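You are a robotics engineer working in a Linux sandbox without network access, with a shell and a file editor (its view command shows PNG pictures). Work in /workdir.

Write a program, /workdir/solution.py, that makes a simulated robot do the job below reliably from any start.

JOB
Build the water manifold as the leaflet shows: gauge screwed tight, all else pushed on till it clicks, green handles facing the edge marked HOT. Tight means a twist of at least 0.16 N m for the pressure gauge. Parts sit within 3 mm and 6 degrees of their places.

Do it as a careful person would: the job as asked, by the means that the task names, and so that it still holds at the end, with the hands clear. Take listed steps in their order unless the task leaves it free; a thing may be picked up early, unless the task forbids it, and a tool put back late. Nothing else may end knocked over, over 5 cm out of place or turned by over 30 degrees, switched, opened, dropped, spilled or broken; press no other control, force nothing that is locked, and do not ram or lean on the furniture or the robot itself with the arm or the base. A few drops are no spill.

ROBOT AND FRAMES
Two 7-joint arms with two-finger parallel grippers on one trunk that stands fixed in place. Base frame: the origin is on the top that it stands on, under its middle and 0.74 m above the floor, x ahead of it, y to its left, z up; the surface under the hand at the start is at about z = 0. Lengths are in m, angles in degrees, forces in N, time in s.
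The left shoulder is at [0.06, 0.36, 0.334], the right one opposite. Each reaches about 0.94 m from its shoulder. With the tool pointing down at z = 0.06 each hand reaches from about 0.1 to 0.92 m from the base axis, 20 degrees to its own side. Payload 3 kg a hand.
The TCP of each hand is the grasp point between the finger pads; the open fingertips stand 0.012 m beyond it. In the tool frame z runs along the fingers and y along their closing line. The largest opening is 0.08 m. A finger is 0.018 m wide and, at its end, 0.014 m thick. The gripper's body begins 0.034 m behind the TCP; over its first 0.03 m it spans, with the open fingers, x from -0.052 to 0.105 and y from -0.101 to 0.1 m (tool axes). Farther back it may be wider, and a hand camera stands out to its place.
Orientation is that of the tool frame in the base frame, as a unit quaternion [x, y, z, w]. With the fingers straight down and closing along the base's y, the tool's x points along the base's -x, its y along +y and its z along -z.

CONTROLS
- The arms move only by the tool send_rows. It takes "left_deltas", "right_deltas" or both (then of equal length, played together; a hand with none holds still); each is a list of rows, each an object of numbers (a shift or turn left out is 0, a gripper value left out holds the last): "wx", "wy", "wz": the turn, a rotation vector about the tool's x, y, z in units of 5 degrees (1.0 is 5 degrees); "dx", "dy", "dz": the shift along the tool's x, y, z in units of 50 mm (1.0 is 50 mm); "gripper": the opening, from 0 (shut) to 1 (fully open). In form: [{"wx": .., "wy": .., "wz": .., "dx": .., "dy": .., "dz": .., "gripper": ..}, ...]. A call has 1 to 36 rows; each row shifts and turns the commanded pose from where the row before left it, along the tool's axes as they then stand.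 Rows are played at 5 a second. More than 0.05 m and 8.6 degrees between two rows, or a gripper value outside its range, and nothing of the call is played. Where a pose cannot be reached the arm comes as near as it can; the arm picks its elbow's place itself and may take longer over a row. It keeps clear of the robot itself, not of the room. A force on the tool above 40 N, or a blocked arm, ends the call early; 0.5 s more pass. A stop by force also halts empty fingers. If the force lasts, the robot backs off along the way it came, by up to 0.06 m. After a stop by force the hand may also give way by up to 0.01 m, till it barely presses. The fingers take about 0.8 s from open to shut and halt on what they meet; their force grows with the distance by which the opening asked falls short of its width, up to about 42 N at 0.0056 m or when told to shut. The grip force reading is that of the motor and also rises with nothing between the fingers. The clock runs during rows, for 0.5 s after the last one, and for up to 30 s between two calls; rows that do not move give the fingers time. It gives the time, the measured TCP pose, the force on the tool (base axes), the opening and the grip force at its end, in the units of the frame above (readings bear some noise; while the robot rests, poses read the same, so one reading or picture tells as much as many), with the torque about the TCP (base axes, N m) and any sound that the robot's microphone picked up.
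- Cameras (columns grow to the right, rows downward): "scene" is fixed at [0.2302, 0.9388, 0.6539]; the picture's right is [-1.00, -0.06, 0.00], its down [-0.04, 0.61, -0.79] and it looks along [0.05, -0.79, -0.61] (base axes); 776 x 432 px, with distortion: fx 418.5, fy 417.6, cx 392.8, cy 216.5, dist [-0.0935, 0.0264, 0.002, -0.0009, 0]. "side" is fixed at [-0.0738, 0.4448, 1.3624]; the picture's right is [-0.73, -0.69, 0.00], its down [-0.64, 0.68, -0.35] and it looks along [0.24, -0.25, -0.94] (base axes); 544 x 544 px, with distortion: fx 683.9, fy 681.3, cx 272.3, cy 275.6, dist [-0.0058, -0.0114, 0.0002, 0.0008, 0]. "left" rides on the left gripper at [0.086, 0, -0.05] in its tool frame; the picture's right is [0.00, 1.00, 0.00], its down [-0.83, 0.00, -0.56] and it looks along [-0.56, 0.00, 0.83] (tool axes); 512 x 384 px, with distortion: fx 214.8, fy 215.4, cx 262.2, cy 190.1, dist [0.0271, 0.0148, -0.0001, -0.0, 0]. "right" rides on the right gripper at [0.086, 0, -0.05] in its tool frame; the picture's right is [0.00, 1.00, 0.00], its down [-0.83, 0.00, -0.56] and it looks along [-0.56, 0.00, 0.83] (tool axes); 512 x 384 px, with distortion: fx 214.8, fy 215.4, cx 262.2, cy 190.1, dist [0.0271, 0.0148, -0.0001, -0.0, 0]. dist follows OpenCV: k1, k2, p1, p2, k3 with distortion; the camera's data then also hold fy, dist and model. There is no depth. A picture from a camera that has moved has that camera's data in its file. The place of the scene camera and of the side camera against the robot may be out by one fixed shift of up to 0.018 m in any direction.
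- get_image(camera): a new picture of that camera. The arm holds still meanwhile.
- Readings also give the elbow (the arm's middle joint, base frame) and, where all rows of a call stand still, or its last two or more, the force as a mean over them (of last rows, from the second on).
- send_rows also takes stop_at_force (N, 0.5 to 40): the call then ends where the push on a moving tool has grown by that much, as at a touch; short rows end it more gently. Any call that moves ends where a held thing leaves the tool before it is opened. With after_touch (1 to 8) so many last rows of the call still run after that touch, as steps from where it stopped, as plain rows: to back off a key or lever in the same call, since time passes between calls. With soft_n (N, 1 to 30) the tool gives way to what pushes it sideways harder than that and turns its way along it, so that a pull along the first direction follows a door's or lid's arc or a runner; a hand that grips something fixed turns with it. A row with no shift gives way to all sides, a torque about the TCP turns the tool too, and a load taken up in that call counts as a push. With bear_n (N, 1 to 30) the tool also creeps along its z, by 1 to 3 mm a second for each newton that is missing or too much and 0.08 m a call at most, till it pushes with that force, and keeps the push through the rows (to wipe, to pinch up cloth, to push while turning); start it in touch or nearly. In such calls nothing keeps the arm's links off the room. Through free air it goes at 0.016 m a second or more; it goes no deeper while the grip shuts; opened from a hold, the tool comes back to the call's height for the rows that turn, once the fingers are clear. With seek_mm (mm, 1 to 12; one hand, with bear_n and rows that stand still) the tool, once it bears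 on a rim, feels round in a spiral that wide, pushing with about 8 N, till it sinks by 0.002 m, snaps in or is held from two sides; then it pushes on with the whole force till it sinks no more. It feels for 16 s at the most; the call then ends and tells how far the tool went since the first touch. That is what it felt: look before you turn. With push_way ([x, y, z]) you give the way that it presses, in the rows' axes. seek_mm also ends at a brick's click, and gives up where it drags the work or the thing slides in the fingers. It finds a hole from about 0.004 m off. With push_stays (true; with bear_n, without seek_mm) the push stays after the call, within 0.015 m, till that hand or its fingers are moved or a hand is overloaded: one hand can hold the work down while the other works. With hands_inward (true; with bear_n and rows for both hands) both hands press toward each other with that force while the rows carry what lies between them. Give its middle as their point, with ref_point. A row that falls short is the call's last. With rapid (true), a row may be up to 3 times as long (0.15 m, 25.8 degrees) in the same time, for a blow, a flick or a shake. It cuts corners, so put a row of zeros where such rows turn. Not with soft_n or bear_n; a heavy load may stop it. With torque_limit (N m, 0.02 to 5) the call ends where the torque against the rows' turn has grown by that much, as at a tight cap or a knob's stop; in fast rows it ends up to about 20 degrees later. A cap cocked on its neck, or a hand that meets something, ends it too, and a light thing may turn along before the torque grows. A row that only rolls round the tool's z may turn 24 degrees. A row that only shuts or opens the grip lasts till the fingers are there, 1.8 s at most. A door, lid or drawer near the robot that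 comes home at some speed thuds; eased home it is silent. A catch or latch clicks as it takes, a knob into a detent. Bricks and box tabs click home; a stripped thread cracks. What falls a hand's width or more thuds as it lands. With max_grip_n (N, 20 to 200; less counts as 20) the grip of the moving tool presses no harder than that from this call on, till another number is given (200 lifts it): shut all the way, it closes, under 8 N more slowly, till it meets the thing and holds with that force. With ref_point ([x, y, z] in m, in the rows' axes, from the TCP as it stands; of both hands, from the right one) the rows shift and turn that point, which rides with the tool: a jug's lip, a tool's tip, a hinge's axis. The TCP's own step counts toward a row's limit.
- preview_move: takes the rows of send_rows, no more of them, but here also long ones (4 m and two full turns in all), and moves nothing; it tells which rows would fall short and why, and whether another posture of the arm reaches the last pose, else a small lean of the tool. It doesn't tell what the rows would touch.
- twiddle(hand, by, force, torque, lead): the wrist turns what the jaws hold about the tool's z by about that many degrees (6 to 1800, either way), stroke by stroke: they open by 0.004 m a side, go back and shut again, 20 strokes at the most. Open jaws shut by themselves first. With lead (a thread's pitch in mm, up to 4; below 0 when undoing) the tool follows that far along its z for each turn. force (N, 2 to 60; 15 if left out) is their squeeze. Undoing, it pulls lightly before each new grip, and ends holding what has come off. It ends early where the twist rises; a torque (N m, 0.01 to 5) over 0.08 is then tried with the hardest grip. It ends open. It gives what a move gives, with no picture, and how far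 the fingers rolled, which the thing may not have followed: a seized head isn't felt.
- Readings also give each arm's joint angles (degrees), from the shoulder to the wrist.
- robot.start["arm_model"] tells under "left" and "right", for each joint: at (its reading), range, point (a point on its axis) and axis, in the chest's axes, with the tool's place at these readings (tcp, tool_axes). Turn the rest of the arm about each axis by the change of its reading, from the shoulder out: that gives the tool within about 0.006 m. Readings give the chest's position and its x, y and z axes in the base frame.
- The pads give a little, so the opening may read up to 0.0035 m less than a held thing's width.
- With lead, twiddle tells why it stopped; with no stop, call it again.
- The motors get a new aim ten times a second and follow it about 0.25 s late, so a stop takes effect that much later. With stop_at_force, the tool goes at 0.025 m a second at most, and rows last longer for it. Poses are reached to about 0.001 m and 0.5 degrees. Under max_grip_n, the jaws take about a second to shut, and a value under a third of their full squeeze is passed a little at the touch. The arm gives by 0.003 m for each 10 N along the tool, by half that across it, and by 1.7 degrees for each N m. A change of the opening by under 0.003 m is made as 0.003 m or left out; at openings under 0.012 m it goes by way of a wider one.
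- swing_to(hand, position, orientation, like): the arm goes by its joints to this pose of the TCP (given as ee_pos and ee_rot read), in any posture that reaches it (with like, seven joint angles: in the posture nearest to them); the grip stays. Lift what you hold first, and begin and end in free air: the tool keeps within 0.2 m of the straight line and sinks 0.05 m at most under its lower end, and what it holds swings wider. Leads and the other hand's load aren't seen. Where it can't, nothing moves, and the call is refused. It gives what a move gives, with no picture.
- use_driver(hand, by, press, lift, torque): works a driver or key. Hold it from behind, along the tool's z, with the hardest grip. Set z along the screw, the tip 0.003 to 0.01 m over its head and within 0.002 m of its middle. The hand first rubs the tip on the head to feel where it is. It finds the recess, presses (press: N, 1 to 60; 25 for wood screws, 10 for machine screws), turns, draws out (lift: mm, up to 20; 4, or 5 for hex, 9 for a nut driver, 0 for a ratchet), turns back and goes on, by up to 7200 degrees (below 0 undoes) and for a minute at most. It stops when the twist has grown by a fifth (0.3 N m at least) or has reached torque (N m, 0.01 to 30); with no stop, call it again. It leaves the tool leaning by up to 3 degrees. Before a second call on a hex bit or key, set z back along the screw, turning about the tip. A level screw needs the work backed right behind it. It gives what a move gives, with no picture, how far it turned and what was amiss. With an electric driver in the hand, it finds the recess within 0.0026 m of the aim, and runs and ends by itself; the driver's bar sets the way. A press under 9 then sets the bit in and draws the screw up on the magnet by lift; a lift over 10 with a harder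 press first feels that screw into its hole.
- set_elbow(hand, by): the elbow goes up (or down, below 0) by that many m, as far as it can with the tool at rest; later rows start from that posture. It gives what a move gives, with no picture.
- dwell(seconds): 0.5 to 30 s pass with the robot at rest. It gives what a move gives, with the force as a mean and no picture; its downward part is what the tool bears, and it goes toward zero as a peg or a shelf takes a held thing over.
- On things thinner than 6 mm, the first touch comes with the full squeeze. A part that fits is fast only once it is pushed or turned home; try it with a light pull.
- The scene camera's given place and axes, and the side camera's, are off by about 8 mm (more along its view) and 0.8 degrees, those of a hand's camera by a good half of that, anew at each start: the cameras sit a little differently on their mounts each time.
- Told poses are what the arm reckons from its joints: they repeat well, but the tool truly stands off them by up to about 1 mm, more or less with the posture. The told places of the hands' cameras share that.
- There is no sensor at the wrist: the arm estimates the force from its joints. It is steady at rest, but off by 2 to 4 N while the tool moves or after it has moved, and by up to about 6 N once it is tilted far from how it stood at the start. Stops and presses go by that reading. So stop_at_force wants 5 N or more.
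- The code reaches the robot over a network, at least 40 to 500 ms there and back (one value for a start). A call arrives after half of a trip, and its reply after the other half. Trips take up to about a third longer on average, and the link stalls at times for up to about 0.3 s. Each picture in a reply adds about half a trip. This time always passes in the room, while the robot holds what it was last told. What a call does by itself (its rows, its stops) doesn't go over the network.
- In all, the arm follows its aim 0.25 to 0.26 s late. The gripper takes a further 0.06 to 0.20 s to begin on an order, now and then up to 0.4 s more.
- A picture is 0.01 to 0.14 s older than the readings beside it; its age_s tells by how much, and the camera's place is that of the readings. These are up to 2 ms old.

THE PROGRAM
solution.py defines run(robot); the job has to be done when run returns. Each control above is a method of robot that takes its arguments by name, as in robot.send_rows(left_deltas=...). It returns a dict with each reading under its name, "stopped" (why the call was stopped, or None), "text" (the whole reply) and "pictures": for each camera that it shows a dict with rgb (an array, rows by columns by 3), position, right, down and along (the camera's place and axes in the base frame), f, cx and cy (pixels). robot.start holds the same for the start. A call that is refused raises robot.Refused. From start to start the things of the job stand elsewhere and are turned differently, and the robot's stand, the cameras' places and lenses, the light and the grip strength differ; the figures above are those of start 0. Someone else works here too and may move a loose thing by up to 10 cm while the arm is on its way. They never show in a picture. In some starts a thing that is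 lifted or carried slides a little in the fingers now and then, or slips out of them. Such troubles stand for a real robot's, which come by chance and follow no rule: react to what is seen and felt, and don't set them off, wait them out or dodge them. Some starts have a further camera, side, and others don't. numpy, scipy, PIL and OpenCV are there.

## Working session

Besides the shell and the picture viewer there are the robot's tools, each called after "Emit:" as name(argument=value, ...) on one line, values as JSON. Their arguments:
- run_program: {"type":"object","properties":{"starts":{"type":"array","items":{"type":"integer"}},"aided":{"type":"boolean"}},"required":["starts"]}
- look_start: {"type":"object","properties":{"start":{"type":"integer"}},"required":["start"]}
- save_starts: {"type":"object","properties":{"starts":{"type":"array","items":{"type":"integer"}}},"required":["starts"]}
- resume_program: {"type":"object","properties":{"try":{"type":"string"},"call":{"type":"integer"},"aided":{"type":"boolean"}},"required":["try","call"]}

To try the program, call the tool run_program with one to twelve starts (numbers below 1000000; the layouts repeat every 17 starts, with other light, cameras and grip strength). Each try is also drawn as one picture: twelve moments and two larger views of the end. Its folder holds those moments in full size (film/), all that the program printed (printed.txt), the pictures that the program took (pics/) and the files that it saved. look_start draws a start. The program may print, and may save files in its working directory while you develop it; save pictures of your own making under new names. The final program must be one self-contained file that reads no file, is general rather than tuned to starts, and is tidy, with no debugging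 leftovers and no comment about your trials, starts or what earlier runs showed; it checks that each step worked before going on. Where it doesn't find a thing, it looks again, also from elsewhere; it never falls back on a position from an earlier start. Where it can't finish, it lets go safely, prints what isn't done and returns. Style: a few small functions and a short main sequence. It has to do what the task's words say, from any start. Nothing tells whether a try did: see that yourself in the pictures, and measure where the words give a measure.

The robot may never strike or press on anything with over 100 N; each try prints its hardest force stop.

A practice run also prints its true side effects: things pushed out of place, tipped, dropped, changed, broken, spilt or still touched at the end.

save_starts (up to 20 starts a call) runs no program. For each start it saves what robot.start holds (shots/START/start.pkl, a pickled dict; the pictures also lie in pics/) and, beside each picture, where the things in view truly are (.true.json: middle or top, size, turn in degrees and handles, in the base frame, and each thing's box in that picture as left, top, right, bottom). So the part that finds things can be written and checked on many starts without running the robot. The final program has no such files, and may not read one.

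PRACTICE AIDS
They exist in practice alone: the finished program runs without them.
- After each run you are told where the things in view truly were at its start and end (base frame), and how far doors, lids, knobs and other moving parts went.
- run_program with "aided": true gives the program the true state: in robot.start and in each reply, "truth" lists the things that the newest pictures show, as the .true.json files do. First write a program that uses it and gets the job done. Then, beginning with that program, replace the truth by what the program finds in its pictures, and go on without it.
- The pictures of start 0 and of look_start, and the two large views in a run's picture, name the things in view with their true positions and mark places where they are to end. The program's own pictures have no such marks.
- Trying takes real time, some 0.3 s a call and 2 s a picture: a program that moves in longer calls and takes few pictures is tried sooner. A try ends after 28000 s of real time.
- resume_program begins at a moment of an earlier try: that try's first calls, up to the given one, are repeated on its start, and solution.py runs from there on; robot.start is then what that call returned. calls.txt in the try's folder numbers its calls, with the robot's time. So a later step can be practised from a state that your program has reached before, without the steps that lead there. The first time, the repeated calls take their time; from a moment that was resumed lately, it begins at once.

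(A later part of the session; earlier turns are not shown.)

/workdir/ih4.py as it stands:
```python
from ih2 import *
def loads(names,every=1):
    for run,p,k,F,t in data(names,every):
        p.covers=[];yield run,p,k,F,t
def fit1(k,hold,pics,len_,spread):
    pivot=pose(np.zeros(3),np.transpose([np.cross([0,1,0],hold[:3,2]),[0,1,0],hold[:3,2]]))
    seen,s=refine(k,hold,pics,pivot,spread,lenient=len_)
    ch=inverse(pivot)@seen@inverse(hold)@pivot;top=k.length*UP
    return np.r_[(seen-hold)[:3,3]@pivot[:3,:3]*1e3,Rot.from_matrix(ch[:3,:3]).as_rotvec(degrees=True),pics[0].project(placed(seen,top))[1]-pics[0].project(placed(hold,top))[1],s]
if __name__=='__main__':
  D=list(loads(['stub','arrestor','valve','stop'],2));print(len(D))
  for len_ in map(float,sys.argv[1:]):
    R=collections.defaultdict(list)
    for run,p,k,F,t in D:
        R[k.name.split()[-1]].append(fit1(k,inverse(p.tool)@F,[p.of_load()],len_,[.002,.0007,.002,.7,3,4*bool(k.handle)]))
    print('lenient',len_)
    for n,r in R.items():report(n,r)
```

```bash
cd /workdir && cat src/60_plan.py
```

```text
# ---------------------------------------------------------------- planning a move

FINGER_ROOM, HOVER, STRIDE = 0.008, 0.03, 0.03


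@dataclass
class Station:
    """Tool frames that the arm can follow in straight lines from a posture: from above down to the work, or on."""
    track: np.ndarray
    joints: np.ndarray
    cost: float

    @property
    def tool(self):
        return self.track[3]


@dataclass
class Move:
    """An arm's grasp on a part that suits a goal."""
    arm: Arm
    part: Part
    grasp: Station
    cost: float


def open_for(kind):
    return 2 * (kind.body[0] + FINGER_ROOM)


def lift(part):
    return 0.055 if part.tilt < 10 and part.kind not in (VALVE, STOP) else 0.07


def descent(tool, rise):
    return [shifted(tool, height * UP) for height in np.linspace(rise, 0, 4)]


def best_station(arm, tracks, costs, balls, solids, near=None):
    """The best of the tracks that the arm can follow with these balls on its tool, or None."""
    if not len(tracks):
        return None
    tracks = np.array(tracks)
    ends = [carried(balls, tracks[:, k]) for k in {3, tracks.shape[1] - 1}]
    room = np.min([gap for at in ends for gap in (room_gap(at, solids), ball_gap(at[:, :len(hand_balls(0))], FEET) - FOOT_ROOM)], 0)
    costs = costs + 150 * np.maximum(0.008 - room, 0)
    stations = []
    for k in np.argsort(costs):
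        if room[k] > 0.002 and len(stations) < 3:
            joints, cost = arm.posture_for(tracks[k], balls, solids, near=near)
            if joints is not None:
                stations.append(Station(tracks[k], joints, cost + costs[k]))
    return min(stations, key=lambda station: station.cost, default=None)


def grasps(part):
    """Groups of tool frames that hold a part, with what speaks against each group; a group holds it alike."""
    kind, axes = part.kind, part.frame[:3, :3]
    if part.tilt < 12:
        heights, leans = [kind.grip_at], [0] if kind is GAUGE else [0, 15, 30, -15, -30, 42, -42]
    elif part.tilt > 168:
        heights, leans = [0.008, 0.036] if kind is GAUGE else [kind.length - kind.grip_at], [0, 30, 45, 60, -20, -28]
    else:
        heights, leans = [kind.grip_at] + {VALVE: [0.058], STOP: [0.015]}.get(kind, []), [0, 20, 35, 45, -20, -28]
    for height, lean in itertools.product(heights, leans):
        centre = placed(part.frame, height * UP)
        lowest = 0.0145 * np.cos(np.radians(lean)) + 0.0095 * np.sin(np.radians(abs(lean)))
        centre[2] = max(centre[2], (part.balls() @ [0, 0, 1, -1]).min() + lowest, lowest)
        against = 0.015 * abs(lean) + 0.4 * (lean < 0) + 1.0 * (abs(lean) > 30 and part.tilt < 12)
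        if 12 <= part.tilt <= 168:
            for yaw in (0, 180):
                yield [pose(centre, attitude(heading(axes[:, 2]) + yaw, lean))], against
        elif kind.handle:
            for spin, cost in ((0, 0), (20, 0.8), (-20, 0.8), (35, 1.5), (-35, 1.5), (180, 3), (150, 4), (210, 4)):
                yield [pose(centre, attitude(heading(-axes[:, 0]) + spin, lean))], against + cost
        else:
            yield [pose(centre, attitude(yaw, lean)) for yaw in range(0, 360, 10)], against


def seat(arm, load, place, near=None):
    """The station at which a load, given in the tool's frame, sits at its place."""
    kind, balls = load.kind, hand_balls(open_for(load.kind))
    if kind is GAUGE:
        if angle_between(load.frame[:3, 2], -UP) > 3 or norm(load.middle[:2]) > 0.0025:
            return None
        balls = np.vstack([np.c_[balls[:, :3] @ turn(UP, spin), balls[:, 3]] for spin in range(0, 360, 30)])
    tools = [place.frame(arm.board) @ level(np.zeros(3), spin) @ inverse(load.frame)
             for spin in ([0] if kind.handle else range(0, 360, 15))]
    costs = np.array([0.004 * angle_between(tool[:3, 0], -arm.board[:3, 0]) + 0.04 * max(angle_between(tool[:3, 2], -UP) - 32, 0)
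                      for tool in tools])
    return best_station(arm, [descent(tool, place.depth + HOVER) for tool in tools], costs, balls, arm.bench.solids(but=place.part), near)


def rest(arm, load, spots, near=None):
    """The station at which a load can be set down: upright if it may be, in an empty hole of its rack or on a spot."""
    kind, bench = load.kind, arm.bench
    rests = [(hole.foot, 0, 0) for hole in bench.holes if hole.kind is kind and room_over(hole.foot, bench.things()) > 0.012]
    tilts = [0] * (kind is not GAUGE) + [90, -90, 100, -100, 108, -108, 180] * (180 in kind.tilts)
    rests += [(spot, tilt, 1 + abs(tilt) / 20 + rank / 10) for rank, spot in enumerate(spots) for tilt in tilts]
    held_tilt = heading((attitude(0) @ load.frame[:3, 2])[[2, 0]])
    tracks, costs = [], []
    for (spot, tilt, cost), yaw in itertools.product(rests, range(0, 360, 20)):
        axes = attitude(yaw, tilt - held_tilt)
        handle, _, along = (axes @ load.frame[:3, :3]).T
        if axes[2, 2] < -0.25 and not (kind.handle and handle[2] < -0.3):
            foot = spot + kind.at_rest(abs(tilt), heading(along), kind.length / 2)[:3, 3]
            tracks.append(descent(pose(foot - axes @ load.foot, axes), 0.06))
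            costs.append(cost + (0.01 * angle_between(handle, -bench.board[:3, 0]) if kind.handle else 0))
    return best_station(arm, tracks, np.array(costs), hand_balls(open_for(kind)), bench.solids(), near)


def open_spots(bench, point):
    """A few points of the table that lie in the open, apart from each other and near the given one."""
    points = grid(bench.board, (0.2, 0.42), 0.01)
    points, spots = points[bench.in_the_open(points)], []
    while len(points) and len(spots) < 6:
        spots.append(points[norm(points - point, axis=1).argmin()])
        points = points[norm(points - spots[-1], axis=1) > 0.07]
    return spots


def frees(bench, part, push, goals):
    """Whether a hand could take the part to one of the goals, once it is pushed this far."""
    before, part.frame = part.frame, shifted(part.frame, push)
    move, part.frame = plan(bench, [part], goals), before
    return move is not None


def ways_out(bench, part, goals):
    """(way, what speaks against it) for the pushes that free a part, or else bring it nearer to open table."""
    spacing, reach = 0.005, part.kind.radius + 0.003
    points = grid(level(part.middle * FLAT), 0.3, spacing)
    room = room_over(points, bench.racks + bench.things(but=part))
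    left = np.where(bench.in_the_open(points, but=part), 0.0, 9.0)
    for _ in range(90):
        beside = ndimage.grey_erosion(left, structure=-norm(grid(np.eye(4), spacing, spacing), axis=-1))
        left = np.minimum(left, beside + 0.03 * ramp(room, reach + 0.004, reach - 0.004))
    ways = np.array([turn(UP, yaw)[:, 0] for yaw in range(0, 360, 15)])
    cells = len(points) // 2 + ways.T[:2, :, None] * np.linspace(0, STRIDE, 7) / spacing
    ahead, room_ahead = (ndimage.map_coordinates(values, cells, order=1) for values in (left, room))
    clear = room_ahead.min(1) >= np.minimum(room_ahead[:, 0], reach) - 0.001
    gain = np.minimum((ahead[:, 0] - ahead[:, -1]) / STRIDE, 1)
    freeing = np.array([ok and frees(bench, part, STRIDE * way, goals) for way, ok in zip(ways, clear)])
    against = np.where(freeing, 4 - 3 * ndimage.uniform_filter1d(freeing * 1.0, 3, mode="wrap") - gain, 7 - 3 * gain)
    return [(ways[k], against[k]) for k in np.flatnonzero(freeing | clear & (gain > 0))]


def shove(arm, load, part, ways, near=None):
    """The station from which a long load, with its foot low behind a part, pushes the part along one of the ways."""
    balls, tracks, costs = part.balls(), [], []
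    top = (balls @ [0, 0, 1, 1]).max()
    overhang = 0.42 if top < 0.035 else 0.05  # a tall part would tip if it were pushed at its top
    for (way, against), yaw, lean in itertools.product(ways, range(0, 360, 15), range(-60, 65, 15)):
        axes = attitude(yaw, lean)
        along = axes @ load.frame[:3, 2]
        if along[2] > 0.75 and -0.55 < along @ way < overhang:
            low = 0.004 + load.kind.radius * norm(along[:2])
            meets_at = (top - low) / along[2] if along @ way > 0.05 else 0.005
            behind = ((part.middle - balls[:, :3]) @ way + balls[:, 3]).max() + load.kind.radius + 0.005
            foot = (part.middle - behind * way - meets_at * along) * FLAT + low * UP
            tool = pose(foot - axes @ load.foot, axes)
            tracks.append(descent(tool, 0.05) + [shifted(tool, k * (STRIDE + 0.005) * way) for k in (0.5, 1)])
            costs.append(against + norm(along[:2]) + 0.5 * abs(axes[:, 0] @ way) + 1.0 * (along @ way > 0.05))
    balls = np.vstack([hand_balls(2 * load.kind.body[0]), load.balls()])
    return best_station(arm, tracks, np.array(costs), balls, arm.bench.solids(but=part), near)


def plan(bench, parts, goals):
    """The easiest move that takes one of the parts so that one of the goals can be met, or None.

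    A goal gives the station for an arm and its load, or None; earlier goals are preferred.
    """
    best, stations = None, {}
    options = [(against + 2 * norm(part.foot - FOOT[arm.hand]) + 0.3 * np.allclose(arm.joints, PARKED[arm.hand], atol=10), arm, part, tools)
               for part in parts for tools, against in grasps(part) for arm in bench.arms.values()]
    for against, arm, part, tools in sorted(options, key=lambda option: option[0]):
        if best and against + 1.2 > best.cost:
            break
        grasp = best_station(arm, [descent(tool, lift(part)) for tool in tools], 0, hand_balls(open_for(part.kind)), bench.solids())
        if grasp is None:
            continue
        load = Part(part.kind, inverse(grasp.tool) @ part.frame)
        for rank, goal in enumerate(goals):
            key = (arm, goal, part.kind, *np.round(load.frame[:3, [2, 3, 0 if part.kind.handle else 2]], 3).ravel())
            if key not in stations:
                stations[key] = goal(arm, load)
            if stations[key]:
                cost = against + grasp.cost + stations[key].cost + rank + 0.002 * np.abs(grasp.joints - stations[key].joints).sum()
                if best is None or cost < best.cost:
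                    best = Move(arm, part, grasp, cost)
    return best
```

```bash
cd /workdir && cat src/70_work.py src/80_main.py src/90_log.py
```

```text
# ---------------------------------------------------------------- handling the parts

PUSH = 31  # N: what a push fit is pressed with
TIGHT, THREAD_LEAD = 0.28, 1.4  # N m, and mm a turn
HANDLE_SLACK = 3.5  # degrees


def grip(move):
    """Closes the fingers on a part, going by one more look from above it."""
    arm, part, kind, bench = move.arm, move.part, move.part.kind, move.arm.bench
    arm.set_opening(open_for(kind))
    arm.travel(move.grasp.joints)
    picture = arm.look()
    spin = 7 if kind.handle or 12 < part.tilt < 168 else 0
    frame, score = refine(kind, part.frame, [picture], level(part.middle), [.002, .002, 0, 0, 0, spin])
    note("hover", kind.name, score, part.foot, frame=frame)
    if score < LIKELY:
        bench.lose(part)
    for other in bench.loose:
        if other is not part and bench.gone(other, [picture]):
            bench.lose(other)
    tool = frame @ inverse(part.frame) @ move.grasp.tool
    part.frame = frame
    arm.line(shifted(tool, lift(part) * UP))
    arm.ease_to(tool)
    arm.set_opening(0)
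    if not 0.008 < arm.opening < 2 * kind.radius + 0.003:
        arm.set_opening(open_for(kind))
        bench.lose(part)
    bench.forget(part)
    arm.load = Part(kind, inverse(arm.tool) @ frame)
    arm.load.frame[1, 3] = 0


def pick(move):
    grip(move)
    move.arm.ease_to(shifted(move.arm.aim, lift(move.part) * UP))


def let_go(arm, rise):
    kind, arm.load = arm.load.kind, None
    arm.set_opening(max(arm.opening, open_for(kind)))
    arm.rise(rise)


def bring(arm, station):
    """Carries the load to a station and looks whether it has slid. Gives the tool's frame with the load at its place."""
    arm.travel(station.joints)
    slide = slide_of(arm.load, arm.look())
    note_load(arm, slide)
    arm.load.frame = shifted(arm.load.frame, arm.tool[:3, :3].T @ (-slide * UP))
    return shifted(station.tool, slide * UP)


def feel_in(arm):
    """Feels round for the hole under the load."""
    arm.send([{"dx": 0.0}] * 3, bear_n=8, seek_mm=4, push_way=(arm.tool[:3, :3].T @ -UP).tolist())


def press(arm, place, home):
    """Pushes the load down a little at a time, giving way sideways: hard only once it is in. True if it clicks."""
    at_rest = arm.force
    for _ in range(16):
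        push, left = arm.force - at_rest, arm.tool[2, 3] - home[2, 3]
        limit = PUSH + 2 * min(place.tries, 2) if left < place.depth - 0.007 else GENTLE + 3
        if push[2] > limit or left < -0.006:
            break
        aside = 0.0001 * push * FLAT * (norm(push[:2]) > 3)
        reply = arm.line(shifted(arm.aim, aside - min(0.0003 * (limit + 3 - push[2]), 0.007) * UP), step=0.002)
        if "snap" in reply["text"] or "click" in reply["text"]:
            return True
        if reply["stopped"]:
            break
    return False


def push_on(arm, place, home):
    """Pushes the load home; where it lands on the rim, it is tried a little to each side."""
    sides = unit(home[:3, :2].T * FLAT)
    for aside in np.array([(0, 0), (3, 0), (-3, 0), (0, 3), (0, -3), (6, 0), (-6, 0)]) / 1000 @ sides:
        arm.ease_to(shifted(home, aside + (place.depth + 0.004) * UP))
        clicked = press(arm, place, home)
        left = arm.tool[2, 3] - home[2, 3]
        note("pushed", clicked, (arm.tool[:3, 3] - home[:3, 3]) * 1e3)
        if clicked or left < place.depth - 0.008:
            place.fast = holds(arm) and (clicked or left < 0.003)
            return
        arm.line(shifted(arm.tool, 0.007 * UP))
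    raise Trouble("the %s does not go on" % place)


def holds(arm):
    """Takes the push off, and tries the part with a light pull."""
    height = arm.tool[2, 3]
    arm.line(shifted(arm.tool, 0.003 * UP))
    return arm.tool[2, 3] - height < 0.0012


def screw_in(arm, place, home):
    """Sets the gauge into its socket and turns it till it is tight."""
    if seat(arm, arm.load, place) is None:
        raise Trouble("the gauge sits askew in the fingers")
    arm.ease_to(shifted(home, (place.depth + 0.004) * UP))
    arm.line(home, step=0.003, stop_at_force=6)
    feel_in(arm)
    if arm.tool[2, 3] - home[2, 3] > place.depth - 0.0015:
        raise Trouble("the gauge does not go into its socket")
    tighten(arm, place)


def tighten(arm, place):
    for _ in range(4):
        place.fast = bool(arm.read(arm.robot.twiddle(hand=arm.hand, by=720, lead=THREAD_LEAD, torque=TIGHT))["stopped"])
        if place.fast:
            break


def leave(arm, place):
    """Lets go of a part at its place, and looks whether it sits right."""
    kind, frame = place.kind, place.frame(arm.board)
    place.part, place.tries = Part(kind, frame), place.tries + 1
    let_go(arm, place.depth + HOVER)
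    askew = 0
    if kind.handle:
        pictures = arm.bench.views_of(place.part.middle, 0.15, [FROM_ABOVE]) or [arm.look()]
        place.part, _ = fitted_to(kind, frame, pictures)
        askew = angle_between(place.part.frame[:3, 0], frame[:3, 0])
        note("handle", askew, frame=place.part.frame)
    place.done = place.fast and askew < HANDLE_SLACK


def fit(arm, places):
    """Fits the load at whichever of the places suits best."""
    seats = [(seat(arm, arm.load, place, arm.joints), rank, place) for rank, place in enumerate(places)]
    if not any(station for station, _, _ in seats):
        raise Trouble("there is no room for the hand at the %s" % places[0])
    station, _, place = min((s for s in seats if s[0]), key=lambda s: s[0].cost + s[1])
    note("fit", arm.hand, place)
    (screw_in if place.kind is GAUGE else push_on)(arm, place, bring(arm, station))
    leave(arm, place)


def correct(bench, place):
    """Takes hold of a part at its place again, to turn its handle right or to make it fast."""
    move = plan(bench, [place.part], [partial(seat, place=place)])
    if move is None:
        raise Trouble("there is no room for the hand at the %s" % place)
    arm = move.arm
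    note("correct", arm.hand, place)
    grip(move)
    if place.kind.handle:
        arm.line(pose(arm.aim[:3, 3], place.frame(arm.board)[:3, :3] @ arm.load.frame[:3, :3].T), stop_at_force=2 * GENTLE)
    if place.kind is GAUGE:
        tighten(arm, place)
    elif not place.fast:
        press(arm, place, arm.tool)
        place.fast = holds(arm)
    leave(arm, place)


def put_down(arm):
    """Sets the load down: in its rack, or on open table."""
    bench, kind = arm.bench, arm.load.kind
    station = rest(arm, arm.load, open_spots(bench, arm.tool[:3, 3]), arm.joints)
    if station is None:
        raise Trouble("there is no room to put the %s down" % kind.name)
    part = Part(kind, station.tool @ arm.load.frame)
    note("put down", part.foot, part.tilt)
    in_rack = room_over(part.foot, bench.racks) < 0
    home = bring(arm, station)
    if not arm.line(shifted(home, (0.01 + 0.02 * in_rack) * UP), stop_at_force=GENTLE)["stopped"]:
        arm.line(shifted(home, -0.004 * UP), step=0.002, stop_at_force=6)
    if in_rack and arm.tool[2, 3] - home[2, 3] > 0.006:
        feel_in(arm)
    if in_rack and arm.tool[2, 3] - home[2, 3] > 0.006:
        bench.holes = [hole for hole in bench.holes if norm(hole.foot - part.foot) > 0.01]
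        raise Trouble("the %s does not go into its rack" % kind.name)
    if part.tilt < 12:
        bench.loose.append(Part(kind, level(part.foot, heading(part.frame[:3, 0]))))
    else:
        bench.lost_at = part.middle * FLAT
    let_go(arm, 0.07)


def follow(arm, part, push):
    """Looks where a push has taken a part: from where the hand is, or from elsewhere if the hand hides it."""
    bench, part.frame = arm.bench, shifted(part.frame, push)
    for look in (lambda: [arm.look()], lambda: bench.views_of(part.middle, 0.2, [FROM_ABOVE])):
        pictures = [picture for picture in look() if picture.shows(part.middle, 0.015, 60)]
        frames = likely_frames(part.kind, round(part.tilt), pictures, grid(level(part.middle * FLAT), STRIDE, 0.002))
        for found, score in parts_seen(part.kind, frames, pictures, 2):
            note("nudged", part.foot, score, frame=found.frame)
            if score > SURE:
                part.frame = found.frame
                return
    bench.lose(part)


def nudge(bench, part, goals):
    """Pushes a part that no hand can take toward open table till one can, with a long part for a stick."""
    sticks = [other for other in bench.loose if other is not part and other.kind.length >= 0.1 and other.tilt < 12]
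    ways = ways_out(bench, part, goals)
    move = plan(bench, sticks, [partial(shove, part=part, ways=ways)])
    if move is None:
        bench.lose(part)
    arm = move.arm
    note("stick", arm.hand, move.part.kind.name)
    pick(move)
    for _ in range(8):
        station = shove(arm, arm.load, part, ways, arm.joints)
        if station is None:
            break
        start, before = bring(arm, station), part.foot
        way = unit(station.track[-1][:3, 3] - station.tool[:3, 3])
        arm.ease_to(start)
        arm.line(shifted(start, (STRIDE + 0.005) * way), step=0.003, stop_at_force=GENTLE)
        arm.line(shifted(arm.aim, -0.004 * way))
        arm.rise(0.05)
        follow(arm, part, STRIDE * way)
        if (part.foot - before) @ way < 0.003 or plan(bench, [part], goals):
            break
        ways = ways_out(bench, part, goals)
    put_down(arm)


# ---------------------------------------------------------------- the job

def advance(bench, step):
    """Does the next thing that brings a step of the leaflet nearer to being done. True once it is."""
    places = [place for place in step if not place.done and place.tries < 4]
    if not places:
        return True
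    parts = [part for part in bench.loose if part.kind is places[0].kind]
    seats = [partial(seat, place=place) for place in places]
    if holders := [arm for arm in bench.arms.values() if arm.load]:
        put_down(holders[0])
    elif any(map(bench.missing, KINDS)):
        bench.search()
    elif begun := [place for place in places if place.part]:
        correct(bench, begun[0])
    elif move := plan(bench, parts, seats):
        pick(move)
        fit(move.arm, places)
    elif move := plan(bench, parts, [partial(rest, spots=open_spots(bench, parts[0].foot))]):
        pick(move)
        put_down(move.arm)
    else:
        nudge(bench, parts[0], seats)
    return False


def look_over(bench, asides):
    bench.survey(next(asides))
    note("stock", len(bench.loose))
    return True


def clear_hands(bench):
    for arm in sorted(bench.arms.values(), key=lambda arm: not arm.load):
        if arm.load:
            put_down(arm)
        arm.travel(PARKED[arm.hand])
    return True


def back_off(bench):
    """Takes the hands up and away from whatever they are near."""
    for arm in bench.arms.values():
        if room_gap(carried(arm.tool_balls(), arm.tool[None]), bench.solids())[0] < 0.015:
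            arm.rise(0.05)


def persevere(robot, bench, action, *details):
    """Repeats an action till it reports that it is through, backing off after each setback. False if it never does."""
    setbacks = []
    for _ in range(40):
        try:
            if action(bench, *details):
                return True
        except (Trouble, robot.Refused) as trouble:
            print("Setback:", trouble)
            note("TROUBLE", trouble)
            setbacks.append(str(trouble))
            with suppress(Trouble, robot.Refused):
                back_off(bench)
            if setbacks.count(str(trouble)) > 3:
                break
    return False


def run(robot):
    bench = Bench(robot)
    asides = itertools.cycle(np.array([(0, 0, 0), (0.03, 0.04, 0), (-0.03, -0.04, 0)]))
    if persevere(robot, bench, look_over, asides):
        for step in bench.steps:
            if not persevere(robot, bench, advance, step):
                break
    persevere(robot, bench, clear_hands)
    print("Not done:", ", ".join(str(place) for place in bench.places if not place.done) or "nothing")


# ---- development only
import time, traceback, pickle
np.set_printoptions(suppress=True, linewidth=220, precision=3)
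LOG = open("log.txt", "w"); TRUTH = []; PICS = [0]; SAVE = []
def near_truth(mid, kind=None):
    ts = [t for t in TRUTH if kind is None or all(w in t["name"] for w in kind.name.split())]
    t = min(ts, key=lambda t: norm(np.array(t["centre"]) - mid), default=None)
    return t if t and norm(np.array(t["centre"]) - mid) < .06 else None
def note(*a, frame=None):
    a = [round(float(x), 3) if isinstance(x, (float, np.floating)) else x for x in a]
    if frame is not None:
        a += ["| est", (frame[:3, 3] * 1e3).round(1), round(heading(frame[:3, 0]) + 90, 1)]
        t = near_truth(frame[:3, 3] + .03 * frame[:3, 2])
        if t: a += ["true", t["name"][-8:], (np.array(t["centre"]) * 1e3).round(1), t.get("yaw"), t.get("tilt", "")]
    print("##", *a, file=LOG, flush=True)
def note_off(arm, joints):
    if np.abs(arm.joints - joints).max() > 12: note("OFF", arm.hand, joints.round(), (arm.joints - joints).round())
def note_found(found):
    for part, score in found[:4]: note("found", part.kind.name, score, "mid", (part.middle * 1e3).round(1), "axis", part.frame[:3, 2].round(2), "x", part.frame[:3, 0].round(2))
    note("odd", [(t["name"][-8:], t["centre"], t.get("yaw"), t.get("tilt")) for t in TRUTH if t.get("tilt", 0) > 8])
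def note_load(arm, slide):
    k = arm.load.kind; mid = np.array([.0055 * bool(k.handle), 0, k.length / 2]); fr = arm.tool @ arm.load.frame; t = near_truth(placed(fr, mid), k)
    a = ["load", k.name, "SLID" * bool(slide)]
    if t: a += ["TRUE", ((np.array(t["centre"]) - placed(fr, mid)) * 1e3).round(1), round((t["yaw"] - heading(fr[:3, 0]) - 90 + 180) % 360 - 180) if k.handle else "", "tilt", t.get("tilt")]
    note(*a)
class Logged:
    def __init__(s, r): s.r = r; s.start = r.start; s.Refused = r.Refused; s.n = 0
    def __getattr__(s, name):
        def call(**k):
            s.n += 1
            try: rep = getattr(s.r, name)(**k)
            except s.r.Refused as e:
                print(s.n, name, "REFUSED", e, file=LOG, flush=True); raise
            if rep.get("truth"): TRUTH[:] = rep["truth"]; SAVE.append((s.n, name, rep["truth"])); pickle.dump(SAVE, open("truth.pkl", "wb"))
            if name == "get_image":
                PICS[0] += 1; print(s.n, "pic", PICS[0], k["camera"], file=LOG, flush=True); return rep
            if name == "twiddle": print("TW", rep["stopped"], [x for x in rep if not x.startswith(("left", "right"))], file=LOG)
            h = k.get("hand") or ("left" if "left_deltas" in k else "right")
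            ex = [l.replace("the force on the tool changed by as much as was asked", "FORCE").split("; the commanded")[0][:200] for l in rep["text"].split("\n") if not l.startswith(("left", "right", "chest", "time_s", "stops so far"))]
            o = {a: b for a, b in k.items() if a not in ("hand", "position", "orientation", "like", "push_way") and "deltas" not in a}
            g = [r["gripper"] for r in k.get(h + "_deltas", []) if "gripper" in r]
            if name != "swing_to" or rep["stopped"]:
                print(s.n, name[:4], h[0], o or "", "g%.2f" % g[-1] if g else "", "t%.0f" % rep["time_s"], (np.array(rep[h + "_ee_pos"]) * 1e3).round(1), "F", np.array(rep[h + "_force"]).round(1), "w", rep[h + "_width"], rep[h + "_grip_force"], ex or "", file=LOG, flush=True)
            elif ex: print(s.n, "swing", ex, file=LOG, flush=True)
            return rep
        return call
_run = run
def run(robot):
    t = time.process_time()
    try: _run(Logged(robot))
    except BaseException:
        traceback.print_exc(file=LOG); print("CRASH", traceback.format_exc()[-300:])
    print("cpu", round(time.process_time() - t), file=LOG, flush=True)
```

```bash
cd /workdir && cat lg.sh ed.py; ls runs | tail -12; ./lg.sh 022_start14 '##|REF' 200 | head -90
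```

```text
#!/bin/bash
# compact log view: lg.sh run [pattern]
grep -v " pic " runs/$1/log.txt | sed -e "s/'the \(left\|right\) tool went since the first touch//" -e 's/stopped in row [0-9]* (\(left\|right\) hand)://' -e "s/'stop_at_force'/saf/" -e 's/  */ /g' -e "s/'stops so far[^']*'//" | grep -E "${2:-.}" | cut -c1-${3:-200}
def sub(f,a,b):
    f='/workdir/src/'+f+'.py';s=open(f).read();assert s.count(a)==1,(f,s.count(a),a);open(f,'w').write(s.replace(a,b))
def between(f,a,b,new):
    f='/workdir/src/'+f+'.py';s=open(f).read();i=s.index(a);j=s.index(b,i) if b else len(s);open(f,'w').write(s[:i]+new+s[j:])
020_start1
020_start11
020_start2
020_start3
021_start0
021_start4
021_start7
021_start9
022_start14
022_start15
022_start5
022_start7
## stock 18
## hover end stop 0.329 [0.475 0.451 0. ] | est [475.1 452. 0. ] 90.0
## fit left end stop on cold port 5
## slide end stop 0.0 0.416 0.407
## load end stop 
## pushed True [-0.432 0.626 0.002]
## hover end stop 0.408 [0.264 0.451 0. ] | est [265. 451.4 0. ] 90.0 true end stop [265. 451. 15.] -77.0 0
## fit left end stop on hot port 6
## TREE 11
84 swing_to REFUSED it found no way there; nothing moved
## REF left [-28.0, 6.0, 32.0, 133.0, -116.0, -4.0, -132.0] [-33.0, 7.0, 47.0, 134.0, -96.0, 4.0, -96.0]
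## slide end stop 0.5 0.454 0.445
## load end stop TRUE [ 0.7 -1.1 -0.2] tilt 0
## pushed True [ 0.34 0.474 -2.599]
## stick left arrestor
## hover arrestor 0.417 [ 0.3 -0.193 0. ] | est [ 299.6 -194.9 0. ] 90.0 true arrestor [ 300. -195. 53.] -98.0 0
## TREE 120
127 swing_to REFUSED it found no way there; nothing moved
## REF left [12.0, 66.0, -82.0, 152.0, 52.0, 128.0, -39.0] [14.0, 75.0, -82.0, 159.0, 52.0, 120.0, -45.0]
129 swing_to REFUSED it found no way there; nothing moved
## REF left [13.0, 66.0, -83.0, 156.0, 51.0, 121.0, -39.0] [14.0, 75.0, -82.0, 159.0, 52.0, 120.0, -45.0]
131 swing_to REFUSED it found no way there; nothing moved
## REF left [13.0, 68.0, -83.0, 158.0, 51.0, 118.0, -41.0] [14.0, 75.0, -82.0, 159.0, 52.0, 120.0, -45.0]
132 swing_to REFUSED it found no way there; nothing moved
## REF left [13.0, 68.0, -83.0, 158.0, 51.0, 118.0, -41.0] [14.0, 75.0, -82.0, 159.0, 52.0, 120.0, -45.0]
134 swing_to REFUSED it found no way there; nothing moved
## REF left [13.0, 68.0, -83.0, 159.0, 51.0, 116.0, -41.0] [14.0, 75.0, -82.0, 159.0, 52.0, 120.0, -45.0]
135 swing_to REFUSED it found no way there; nothing moved
## REF left [13.0, 68.0, -83.0, 159.0, 51.0, 116.0, -41.0] [13.0, 72.0, -83.0, 159.0, 51.0, 118.0, -43.0]
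136 swing_to REFUSED it found no way there; nothing moved
## REF left [13.0, 68.0, -83.0, 159.0, 51.0, 116.0, -41.0] [14.0, 75.0, -82.0, 159.0, 52.0, 120.0, -45.0]
137 swing_to REFUSED it found no way there; nothing moved
## REF left [13.0, 68.0, -83.0, 159.0, 51.0, 116.0, -41.0] [13.0, 72.0, -83.0, 159.0, 51.0, 118.0, -43.0]
139 swing_to REFUSED it found no way there; nothing moved
## REF left [13.0, 66.0, -83.0, 160.0, 50.0, 115.0, -40.0] [13.0, 72.0, -83.0, 159.0, 51.0, 118.0, -43.0]
140 swing_to REFUSED it found no way there; nothing moved
## REF left [13.0, 66.0, -83.0, 160.0, 50.0, 115.0, -40.0] [14.0, 75.0, -82.0, 159.0, 52.0, 120.0, -45.0]
141 swing_to REFUSED it found no way there; nothing moved
## REF left [13.0, 66.0, -83.0, 160.0, 50.0, 115.0, -40.0] [13.0, 71.0, -83.0, 160.0, 51.0, 117.0, -43.0]
142 swing_to REFUSED it found no way there; nothing moved
## REF left [13.0, 66.0, -83.0, 160.0, 50.0, 115.0, -40.0] [13.0, 69.0, -83.0, 160.0, 51.0, 116.0, -42.0]
## TROUBLE the robot refuses the left arm's way
## put down [ 0.3 -0.193 0. ] 0.081
## TREE 83
## slide arrestor 0.0 0.505 0.505
## load arrestor TRUE [ 0.2 0. -0.1] tilt 0
## stick left arrestor
## hover arrestor 0.434 [ 0.3 -0.193 0. ] | est [ 299.7 -194.8 0. ] 90.1 true arrestor [ 300. -195. 53.] -99.0 0
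## TREE 72
186 swing_to REFUSED it found no way there; nothing moved
## REF left [23.0, 39.0, -89.0, 157.0, 36.0, 98.0, -24.0] [12.0, 54.0, -86.0, 162.0, 46.0, 104.0, -33.0]
188 swing_to REFUSED it found no way there; nothing moved
## REF left [18.0, 44.0, -88.0, 159.0, 40.0, 100.0, -27.0] [12.0, 54.0, -86.0, 162.0, 46.0, 104.0, -33.0]
190 swing_to REFUSED it found no way there; nothing moved
## REF left [15.0, 47.0, -87.0, 161.0, 42.0, 101.0, -29.0] [12.0, 54.0, -86.0, 162.0, 46.0, 104.0, -33.0]
191 swing_to REFUSED it found no way there; nothing moved
## REF left [15.0, 47.0, -87.0, 161.0, 42.0, 101.0, -29.0] [12.0, 54.0, -86.0, 162.0, 46.0, 104.0, -33.0]
192 swing_to REFUSED it found no way there; nothing moved
## REF left [15.0, 47.0, -87.0, 161.0, 42.0, 101.0, -29.0] [13.0, 50.0, -86.0, 161.0, 44.0, 103.0, -31.0]
194 swing_to REFUSED it found no way there; nothing moved
## REF left [14.0, 47.0, -87.0, 161.0, 42.0, 100.0, -29.0] [13.0, 50.0, -86.0, 161.0, 44.0, 103.0, -31.0]
195 swing_to REFUSED it found no way there; nothing moved
## REF left [14.0, 47.0, -87.0, 161.0, 42.0, 100.0, -29.0] [12.0, 54.0, -86.0, 162.0, 46.0, 104.0, -33.0]
196 swing_to REFUSED it found no way there; nothing moved
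## REF left [14.0, 47.0, -87.0, 161.0, 42.0, 100.0, -29.0] [13.0, 50.0, -86.0, 161.0, 44.0, 102.0, -31.0]
198 swing_to REFUSED it found no way there; nothing moved
## REF left [13.0, 47.0, -87.0, 161.0, 42.0, 100.0, -29.0] [13.0, 50.0, -86.0, 161.0, 44.0, 102.0, -31.0]
199 swing_to REFUSED it found no way there; nothing moved
## REF left [13.0, 47.0, -87.0, 161.0, 42.0, 100.0, -29.0] [12.0, 54.0, -86.0, 162.0, 46.0, 104.0, -33.0]
200 swing_to REFUSED it found no way there; nothing moved
## REF left [13.0, 47.0, -87.0, 161.0, 42.0, 100.0, -29.0] [13.0, 50.0, -86.0, 162.0, 44.0, 102.0, -31.0]
201 swing_to REFUSED it found no way there; nothing moved
## REF left [13.0, 47.0, -87.0, 161.0, 42.0, 100.0, -29.0] [13.0, 48.0, -87.0, 161.0, 43.0, 101.0, -30.0]
## TROUBLE the robot refuses the left arm's way
## put down [ 0.3 -0.193 0. ] 0.081
## TREE 85
## slide arrestor 16.5 0.501 0.307
## load arrestor SLID TRUE [ 1. 0.1 -17.7] tilt 0
## TROUBLE the arrestor does not go into its rack
## put down [ 0.354 -0.119 0. ] 0.081
## slide arrestor -2.0 0.462 0.413
## load arrestor TRUE [-0.1 0. 2.1] tilt 1
## stick left arrestor
## hover arrestor 0.369 [ 0.354 -0.119 0. ] | est [ 353.1 -118.3 0. ] 90.0 true arrestor [ 354. -119. 53.] -100.0 0
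## TREE 67
252 swing_to REFUSED it found no way there; nothing moved
## REF left [50.0, 71.0, -84.0, 154.0, 42.0, 120.0, -48.0] [47.0, 79.0, -81.0, 160.0, 46.0, 113.0, -57.0]
253 swing_to REFUSED it found no way there; nothing moved
## REF left [50.0, 71.0, -84.0, 154.0, 42.0, 120.0, -48.0] [48.0, 75.0, -82.0, 157.0, 44.0, 117.0, -52.0]
255 swing_to REFUSED it found no way there; nothing moved
```

```bash
cd /workdir && ./lg.sh 022_start5 '##|REF' 200 | head -120; cat tplan.py x4.py
```

```text
## TREE 19
## stock 18
## hover end stop 0.345 [0.472 0.432 0. ] | est [471.8 432. 0. ] 90.0
## fit left end stop on cold port 5
## OFF left [ 27. -1. 0. 148. 14. 46. 30.] [ 14. -0. -14. 0. -0. -0. 0.]
## slide end stop 0.0 0.45 0.45
## load end stop 
## pushed True [-0.122 -0.419 0.001]
## hover end stop 0.0 [0.295 0.461 0. ] | est [294.5 461.5 0. ] 90.0
## TROUBLE the end stop is not where it was
## TREE 2
## frames end stop 20095
## rough end stop 0.414 [0.384 0.428 0.013] 0.0
## TREE 4
## frames end stop 2393
## found end stop 0.482 mid [384.6 428.5 13. ] axis [0. 0. 1.] x [1. 0. 0.]
## found end stop 0.34 mid [382.9 431.8 13.5] axis [ 0.34 -0.94 -0.02] x [-0.01 0.02 -1. ]
## found end stop 0.334 mid [383.5 432.1 13.5] axis [ 0.18 -0.98 -0.02] x [-0. 0.02 -1. ]
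## found end stop 0.294 mid [383.3 425.5 11.1] axis [0.77 0.63 0.06] x [ 0.05 0.04 -1. ]
## odd []
## hover end stop 0.456 [0.385 0.429 0. ] | est [385. 427.5 0. ] 90.0 true end stop [384. 428. 15.] -39.0 0
## fit left end stop on hot port 6
## OFF left [ 20. 1. 7. 149. 25. 54. 27.] [-14. 0. 14. -0. -0. 0. 0.]
## slide end stop 1.0 0.305 0.285
## load end stop TRUE [0.4 0.6 0.3] tilt 0
## pushed True [-0.31 -0.487 0.301]
## stick left red stub
## hover red stub 0.339 [0.341 0.58 0. ] | est [340.1 579. 0. ] 90.0 true ipe stub [340. 580. 50.] -90.0 0
## TREE 191
## slide red stub 15.0 0.288 0.12
## load red stub SLID TRUE [ 7.4 0.5 -3. ] tilt 17
## TREE 10
## nudged [0.181 0.425 0. ] 0.467 | est [169.5 425.5 0. ] 90.0 true end stop [169. 426. 15.] -80.0 0
## TREE 23
## OFF left [-63. 3. 24. 154. -22. 105. 34.] [ 14. -0. -14. -0. 0. -0. -1.]
## slide red stub 4.5 0.273 0.244
## load red stub SLID TRUE [ 8.6 -2.1 11.6] tilt 15
## TREE 72
## nudged [0.177 0.454 0. ] 0.437 | est [167.2 428. 0. ] 90.0 true end stop [168. 428. 15.] -75.0 0
## put down [0.341 0.58 0. ] 0.03
198 swing_to REFUSED it found no way there; nothing moved
## REF left [29.0, -6.0, -60.0, 142.0, 4.0, 98.0, -17.0] [57.0, 11.0, -95.0, 136.0, 9.0, 98.0, -17.0]
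## slide red stub -0.5 0.267 0.265
## load red stub TRUE [-1.3 0.3 18.8] tilt 15
## stick left arrestor
## TREE 4
## hover arrestor 0.42 [ 0.301 -0.195 0. ] | est [ 298.6 -195.2 0. ] 90.0 true arrestor [ 300. -195. 53.] -98.0 0
## TREE 64
## slide arrestor 6.5 0.252 0.223
## load arrestor SLID TRUE [ 3.9 -0.8 -1.6] tilt 24
## TREE 90
## nudged [0.175 0.457 0. ] 0.502 | est [167.3 454. 0. ] 90.0 true end stop [167. 454. 15.] -56.0 0
## slide arrestor -1.5 0.294 0.291
## load arrestor TRUE [2.1 0.1 5.6] tilt 9
## nudged [0.16 0.483 0. ] 0.554 | est [155.2 480.4 0. ] 90.0 true end stop [154. 480. 15.] -36.0 0
## put down [ 0.301 -0.195 0. ] 0.111
## slide arrestor -1.0 0.358 0.353
## load arrestor TRUE [1.8 0. 6. ] tilt 6
## TREE 32
## hover end stop 0.4 [0.155 0.48 0. ] | est [155. 479.8 0. ] 90.0 true end stop [154. 480. 15.] -36.0 0
## fit left end stop on hot port 3
## TREE 4
## OFF left [ 44. -1. -5. 160. 76. -26. -44.] [-17. -0. 17. 0. -1. 0. 1.]
## OFF left [ 53. 0. -4. 159. 110. -26. -49.] [-21. -0. 21. -0. 1. -0. -1.]
## slide end stop 0.0 0.48 0.48
## load end stop TRUE [0.3 0.2 0.3] tilt 0
## pushed True [-0.465 -0.797 -0.6 ]
from dev import *
import fake,sys
def note(*a,**k):pass
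import dev;dev.note=note
def world(s):
    r=fake.Fake(s,globals());b=Bench(r);b.unseen=[]
    for a in b.arms.values():a.board=level(A([.315,.19,0]));a.read(r.put(a.hand,PARKED[a.hand]))
    R=turn(UP,0)@turn([0,1,0],30);L=pickle.load(open('leaf.pkl','rb'))
    b.fixtures=board_solids(b.board)+[Box(*L[s]) if s in L else Box(A([.5,.2,0])+R@[.06,0,.155],R,(.064,.17,.155))]
    for t in r.start['truth']:
        k=next(k for k in KINDS if all(w in t['name'] for w in k.name.split()));R=turn(UP,t['yaw']-90)
        b.loose.append(Part(k,pose(A(t['centre'])*[1,1,0]-.0055*R[:,0]*(k is VALVE),R)))
    b.loose.append(Part(GAUGE,level(A([.37,-.195,.008]))))
    if b.missing(STOP):b.loose.append(Part(STOP,level(A([.42,.45,0]))))
    b.holes=[Part(p.kind,p.frame) for p in b.loose if p.kind not in(VALVE,STOP)]
    b.racks=[Box(p.foot*[1,1,0],np.eye(3),(.028,.028,.02)) for p in b.holes]
    return b
def att(T):
    R=T[:3,:3];return round(np.degrees(np.arctan2(-R[0,1],R[1,1]))),round(np.degrees(np.arcsin(R[2,0])))
def held(m):return Part(m.part.kind,inverse(m.grasp.tool)@m.part.frame)
def sim(b,steps,o):
    for places in steps:
      for _ in range(12):
        left=[p for p in places if not p.done]
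        if not left:break
        parts=[p for p in b.loose if p.kind is places[0].kind];seats=[partial(seat,place=p) for p in left];m=plan(b,parts,seats)
        if m:
            ld=held(m);b.forget(m.part);ss=[(seat(m.arm,ld,p,m.grasp.joints),k,p) for k,p in enumerate(left)];st,_,pl=min((s for s in ss if s[0]),key=lambda s:s[0].cost+s[1])
            o.append(f'{m.arm.hand[0]}{pl.bar[0]}{pl.number}{att(m.grasp.tool)}>{att(st.tool)}'.replace(' ','')+(f'[{m.grasp.cost:.1f},{st.cost:.1f}]' if max(m.grasp.cost,st.cost)>2.5 else ''))
            pl.part=Part(pl.kind,pl.frame(b.board));pl.done=True;m.arm.joints=st.joints;m.arm.other.joints=PARKED[m.arm.other.hand];continue
        m=plan(b,parts,[partial(rest,spots=open_spots(b,parts[0].foot))])
        if m:
            ld=held(m);b.forget(m.part);st=rest(m.arm,ld,open_spots(b,m.part.foot),m.grasp.joints);p=Part(ld.kind,st.tool@ld.frame)
            if 80<p.tilt<120:
                F=ld.kind.at_rest(90,heading(p.frame[:3,2]),ld.kind.length/2)@level(np.zeros(3),65);p=Part(ld.kind,shifted(F,p.middle*FLAT))
            b.loose.append(p);o.append(f'REST{m.arm.hand[0]}{att(m.grasp.tool)}>{att(st.tool)}@{(p.foot[:2]*1e3).round()}t{p.tilt:.0f}'.replace(' ',''));continue
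        part=parts[0];sticks=[x for x in b.loose if x is not part and x.kind.length>=.1]
        m=plan(b,sticks,[partial(shove,part=part,ways=(ways:=ways_out(b,part,seats)))])
        if not m:o.append(f'FAIL {(part.foot*1e3).round()}');b.forget(part);left[0].done=True;continue
        ld=held(m);b.forget(m.part);o.append(f'STICK {m.arm.hand[0]} {ld.kind.name}{att(m.grasp.tool)} {(part.foot[:2]*1e3).round()}');j=m.grasp.joints
        for _ in range(12):
            st=shove(m.arm,ld,part,ways,j)
            if not st:o.append('stuck');break
            w=unit(st.track[-1][:3,3]-st.tool[:3,3]);part.frame=shifted(part.frame,w*STRIDE);j=st.joints;a=st.tool[:3,:3]@ld.frame[:3,2]
            o.append(f'>{heading(w):.0f}{att(st.tool)}t{angle_between(a,UP):.0f}f{a@w:.1f}c{st.cost:.1f}'.replace(' ',''))
            if plan(b,[part],seats):break
            ways=ways_out(b,part,seats)
        o.append(f'{(part.foot[:2]*1e3).round()}');b.loose.append(m.part)
if __name__=='__main__':
  n=int(sys.argv[1])
  for s in map(int,sys.argv[2:]):
    b=world(s);o=[];t=time.time();sim(b,b.steps[:n],o)
    print(s,round(time.time()-t),' '.join(o),flush=True)


# dev: stops only
_steps = leaflet_steps
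def leaflet_steps():
    s = _steps()
    for k, ps in enumerate(s):
        for p in ps: p.done = k != 1
    return s
```

```bash
cd /workdir && cat t9.py dev.py t4.py; ls runs/022_start14; head -c 1200 runs/022_start14/calls.txt; sed -n 125,130p runs/022_start14/calls.txt | cut -c1-400
```

```text
from dev import *
def gaps(j,hold,k):
    j=A(j,float)[None];ld=Part(k,inverse(pose([0,0,k.grip_at],attitude(0,hold))));hb=hand_balls(2*k.body[0]);B=arm_balls('left',j,hb);L=carried(ld.balls(),link_frames('left',j)[:,7])
    far=B[:,20:];n=len(LINK_BALLS);F=link_frames('left',j)[0,7]
    print(j[0].astype(int),'tcp',F[:3,3],'| hand-foot %.3f hand-links %.3f wrist-links %.3f load-foot %.3f load-links %.3f fold %.1f elbow-table %.3f lowload %.3f'%(ball_gap(far,FEET)[0],ball_gap(B[:,n:],B[:,:11])[0],ball_gap(B[:,23:n],B[:,:11])[0],ball_gap(L,FEET)[0],ball_gap(L,B[:,:11])[0],joint_margin(j)[0],TABLE.gap(B[:,10:n])[0],TABLE.gap(L)[0]))
for j in ([13,66,-83,160,50,115,-40],[13,69,-83,160,51,116,-42],[14,75,-82,159,52,120,-45],[13,47,-87,161,42,100,-29],[13,50,-86,161,44,102,-31],[12,54,-86,162,46,104,-33]):gaps(j,30,ARRESTOR)
for j in ([29,-6,-60,142,4,98,-17],[57,11,-95,136,9,98,-17]):gaps(j,30,RED_STUB)
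import glob
exec(''.join(open(f).read() for f in sorted(glob.glob('/workdir/src/[0-8]*.py'))))
np.set_printoptions(suppress=True,linewidth=200,precision=3)
A=np.array
import json,types,pickle,time
MOUNT=None
def load_run(d,skip0=True):
    global MOUNT
    st=pickle.load(open('/workdir/shots/0/start.pkl','rb'));p=st['pictures']['right']
    MOUNT=pose([.0864,0,-.0505],np.transpose([[0,1,0],[-.827,0,-.562],[-.562,0,.827]]))
    arms={h:types.SimpleNamespace(hand=h,mount_error=np.zeros(6),casts=[],opening=.08,tool=None,load=None) for h in HANDS};P=[]
    for f in sorted(glob.glob(d+'/pics/*t.png')):
        if skip0 and '/000_' in f:continue
        j=json.load(open(f[:-4]+'.json'));j['rgb']=cv2.imread(f)[:,:,::-1];a=arms[f[:-4].split('_')[-1]]
        a.tool=pose(j['position'],np.transpose([j['right'],j['down'],j['along']]))@np.linalg.inv(MOUNT)
        P.append(Picture(j,a));P[-1].name=f
    return arms,P
def show(ims,cols,name='a',sc=1):
    ims=[np.dstack([i]*3)*255 if i.ndim==2 else (i[...,::-1]*118 if i.dtype!=np.uint8 else i) for i in ims]
    h=max(i.shape[0] for i in ims)+1;w=max(i.shape[1] for i in ims)+1;M=np.zeros((h*((len(ims)+cols-1)//cols),w*cols,3),'u1')
    for k,i in enumerate(ims):r,c=divmod(k,cols);M[r*h:r*h+i.shape[0],c*w:c*w+i.shape[1]]=i.clip(0,255)
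    cv2.imwrite(f'/workdir/v/{name}.png',cv2.resize(M,None,fx=sc,fy=sc,interpolation=cv2.INTER_AREA if sc<1 else cv2.INTER_NEAREST))
def truth(s):
    import fake;return fake.Fake(s%17,globals()).start['truth']
def overlay(p,lines,centre,half=60,sc=4,dots=()):
    c=p.project(centre).round().astype(int);M=np.float32([[sc,0,-(c[0]-half)*sc],[0,sc,-(c[1]-half)*sc]])
    im=cv2.warpAffine((p.rgb[...,::-1]*118).clip(0,255).astype('u1'),M,(2*half*sc,2*half*sc),flags=cv2.INTER_CUBIC)
    for l in lines:
        u=(p.project(l)-c+half)*sc
        if np.abs(u).max()<9000:cv2.polylines(im,[(u*16).astype(np.int32)],False,(255,255,0),1,cv2.LINE_AA,4)
    for d,col in dots:
        for u in ((p.project(d)-c+half)*sc).reshape(-1,2):cv2.circle(im,tuple(int(x) for x in u.clip(-99,9999)),1,col,-1)
    return im
def circ(F,z,r):
    t=np.linspace(0,2*np.pi,50);return placed(F,np.c_[r*np.cos(t),r*np.sin(t),z+0*t])
E11=np.r_[A([9.06,.81,8.54])/1e3,np.radians([.21,-.02,.3])]
from ih4 import *
import dev,ih3
dev.note=lambda *a,**k:None
D=list(loads(['stub','arrestor','valve','stop','gauge'],1));print(len(D))
big=[x for x in ih3.run_pics('018_start0') if x[0] is STOP][0]
S=np.arange(-.028,.0201,.0005)
def curve(k,hold,p,L,blur):
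    fr=np.array([shifted(hold,s*hold[:3,2]) for s in S]);return likeness(k,fr,[p.of_load()],blur,L)
for L,blur,sm in ((0,0,1),(.4,0,1),(1,0,1),(.4,0,2),(1,0,2),(.4,.001,1)):
    print('LEN',L,blur,sm);R=collections.defaultdict(list)
    for run,p,k,F,t in D:
        hold=inverse(p.tool)@F;c=ndimage.gaussian_filter1d(curve(k,hold,p,L,blur),sm);R[k.name.split()[-1]].append(S[c.argmax()]*1e3)
    for n,r in R.items():print('  ',n,len(r),np.percentile(r,[0,5,25,50,75,95,100]).round(1))
    print('   big',[S[ndimage.gaussian_filter1d(curve(STOP,inverse(p.tool)@level(p.tool[:3,3]-.02*UP),p,L,blur),sm).argmax()].round(4) for p in big[1]])
calls.txt
film
film.png
log.txt
pics
printed.txt
solution.py
truth.pkl
1 2.5 s swing_to
2 4.2 s swing_to
3 4.5 s get_image
4 6.5 s swing_to
5 6.8 s get_image
6 9.0 s swing_to
7 9.4 s get_image
8 15.9 s swing_to
9 16.2 s get_image
10 18.4 s swing_to
11 20.3 s swing_to
12 21.5 s swing_to
13 21.8 s get_image
14 24.4 s swing_to
15 26.5 s swing_to
16 28.5 s swing_to
17 28.8 s get_image
18 31.5 s swing_to
19 33.9 s swing_to
20 36.4 s swing_to
21 36.7 s get_image
22 40.3 s swing_to
23 42.2 s swing_to
24 42.5 s get_image
25 44.7 s swing_to
26 45.0 s get_image
27 47.6 s swing_to
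28 47.9 s get_image
29 50.4 s swing_to
30 52.9 s swing_to
31 53.2 s get_image
32 55.5 s swing_to
33 55.8 s get_image
34 58.2 s swing_to
35 60.5 s swing_to
36 60.8 s get_image
37 63.4 s swing_to
38 65.8 s swing_to
39 68.2 s swing_to
40 68.5 s get_image
41 72.4 s swing_to
42 72.7 s get_image
43 75.0 s swing_to
44 75.3 s get_image
45 77.8 s swing_to
46 78.1 s get_image
47 103.4 s send_rows
48 105.8 s swing_to
49 106.1 s get_image
50 107.5 s send_rows
51 111.1 s send_rows
52 112.5 s send_rows
53 116.2 s send_rows
54 117.6 s swing_to
55 118.8 s swing_to
56 120.2 s swing_to
57 121.4 s swing_to
58 122.6 s swing_to
59 122.9 s get_image
60 125.0 s send_rows
61 126.4 s send_rows
62 127.9 s send_125 264.9 s swing_to
126 266.4 s swing_to
127 267.8 s swing_to
128 269.6 s swing_to
129 271.9 s swing_to
130 275.8 s swing_to
```

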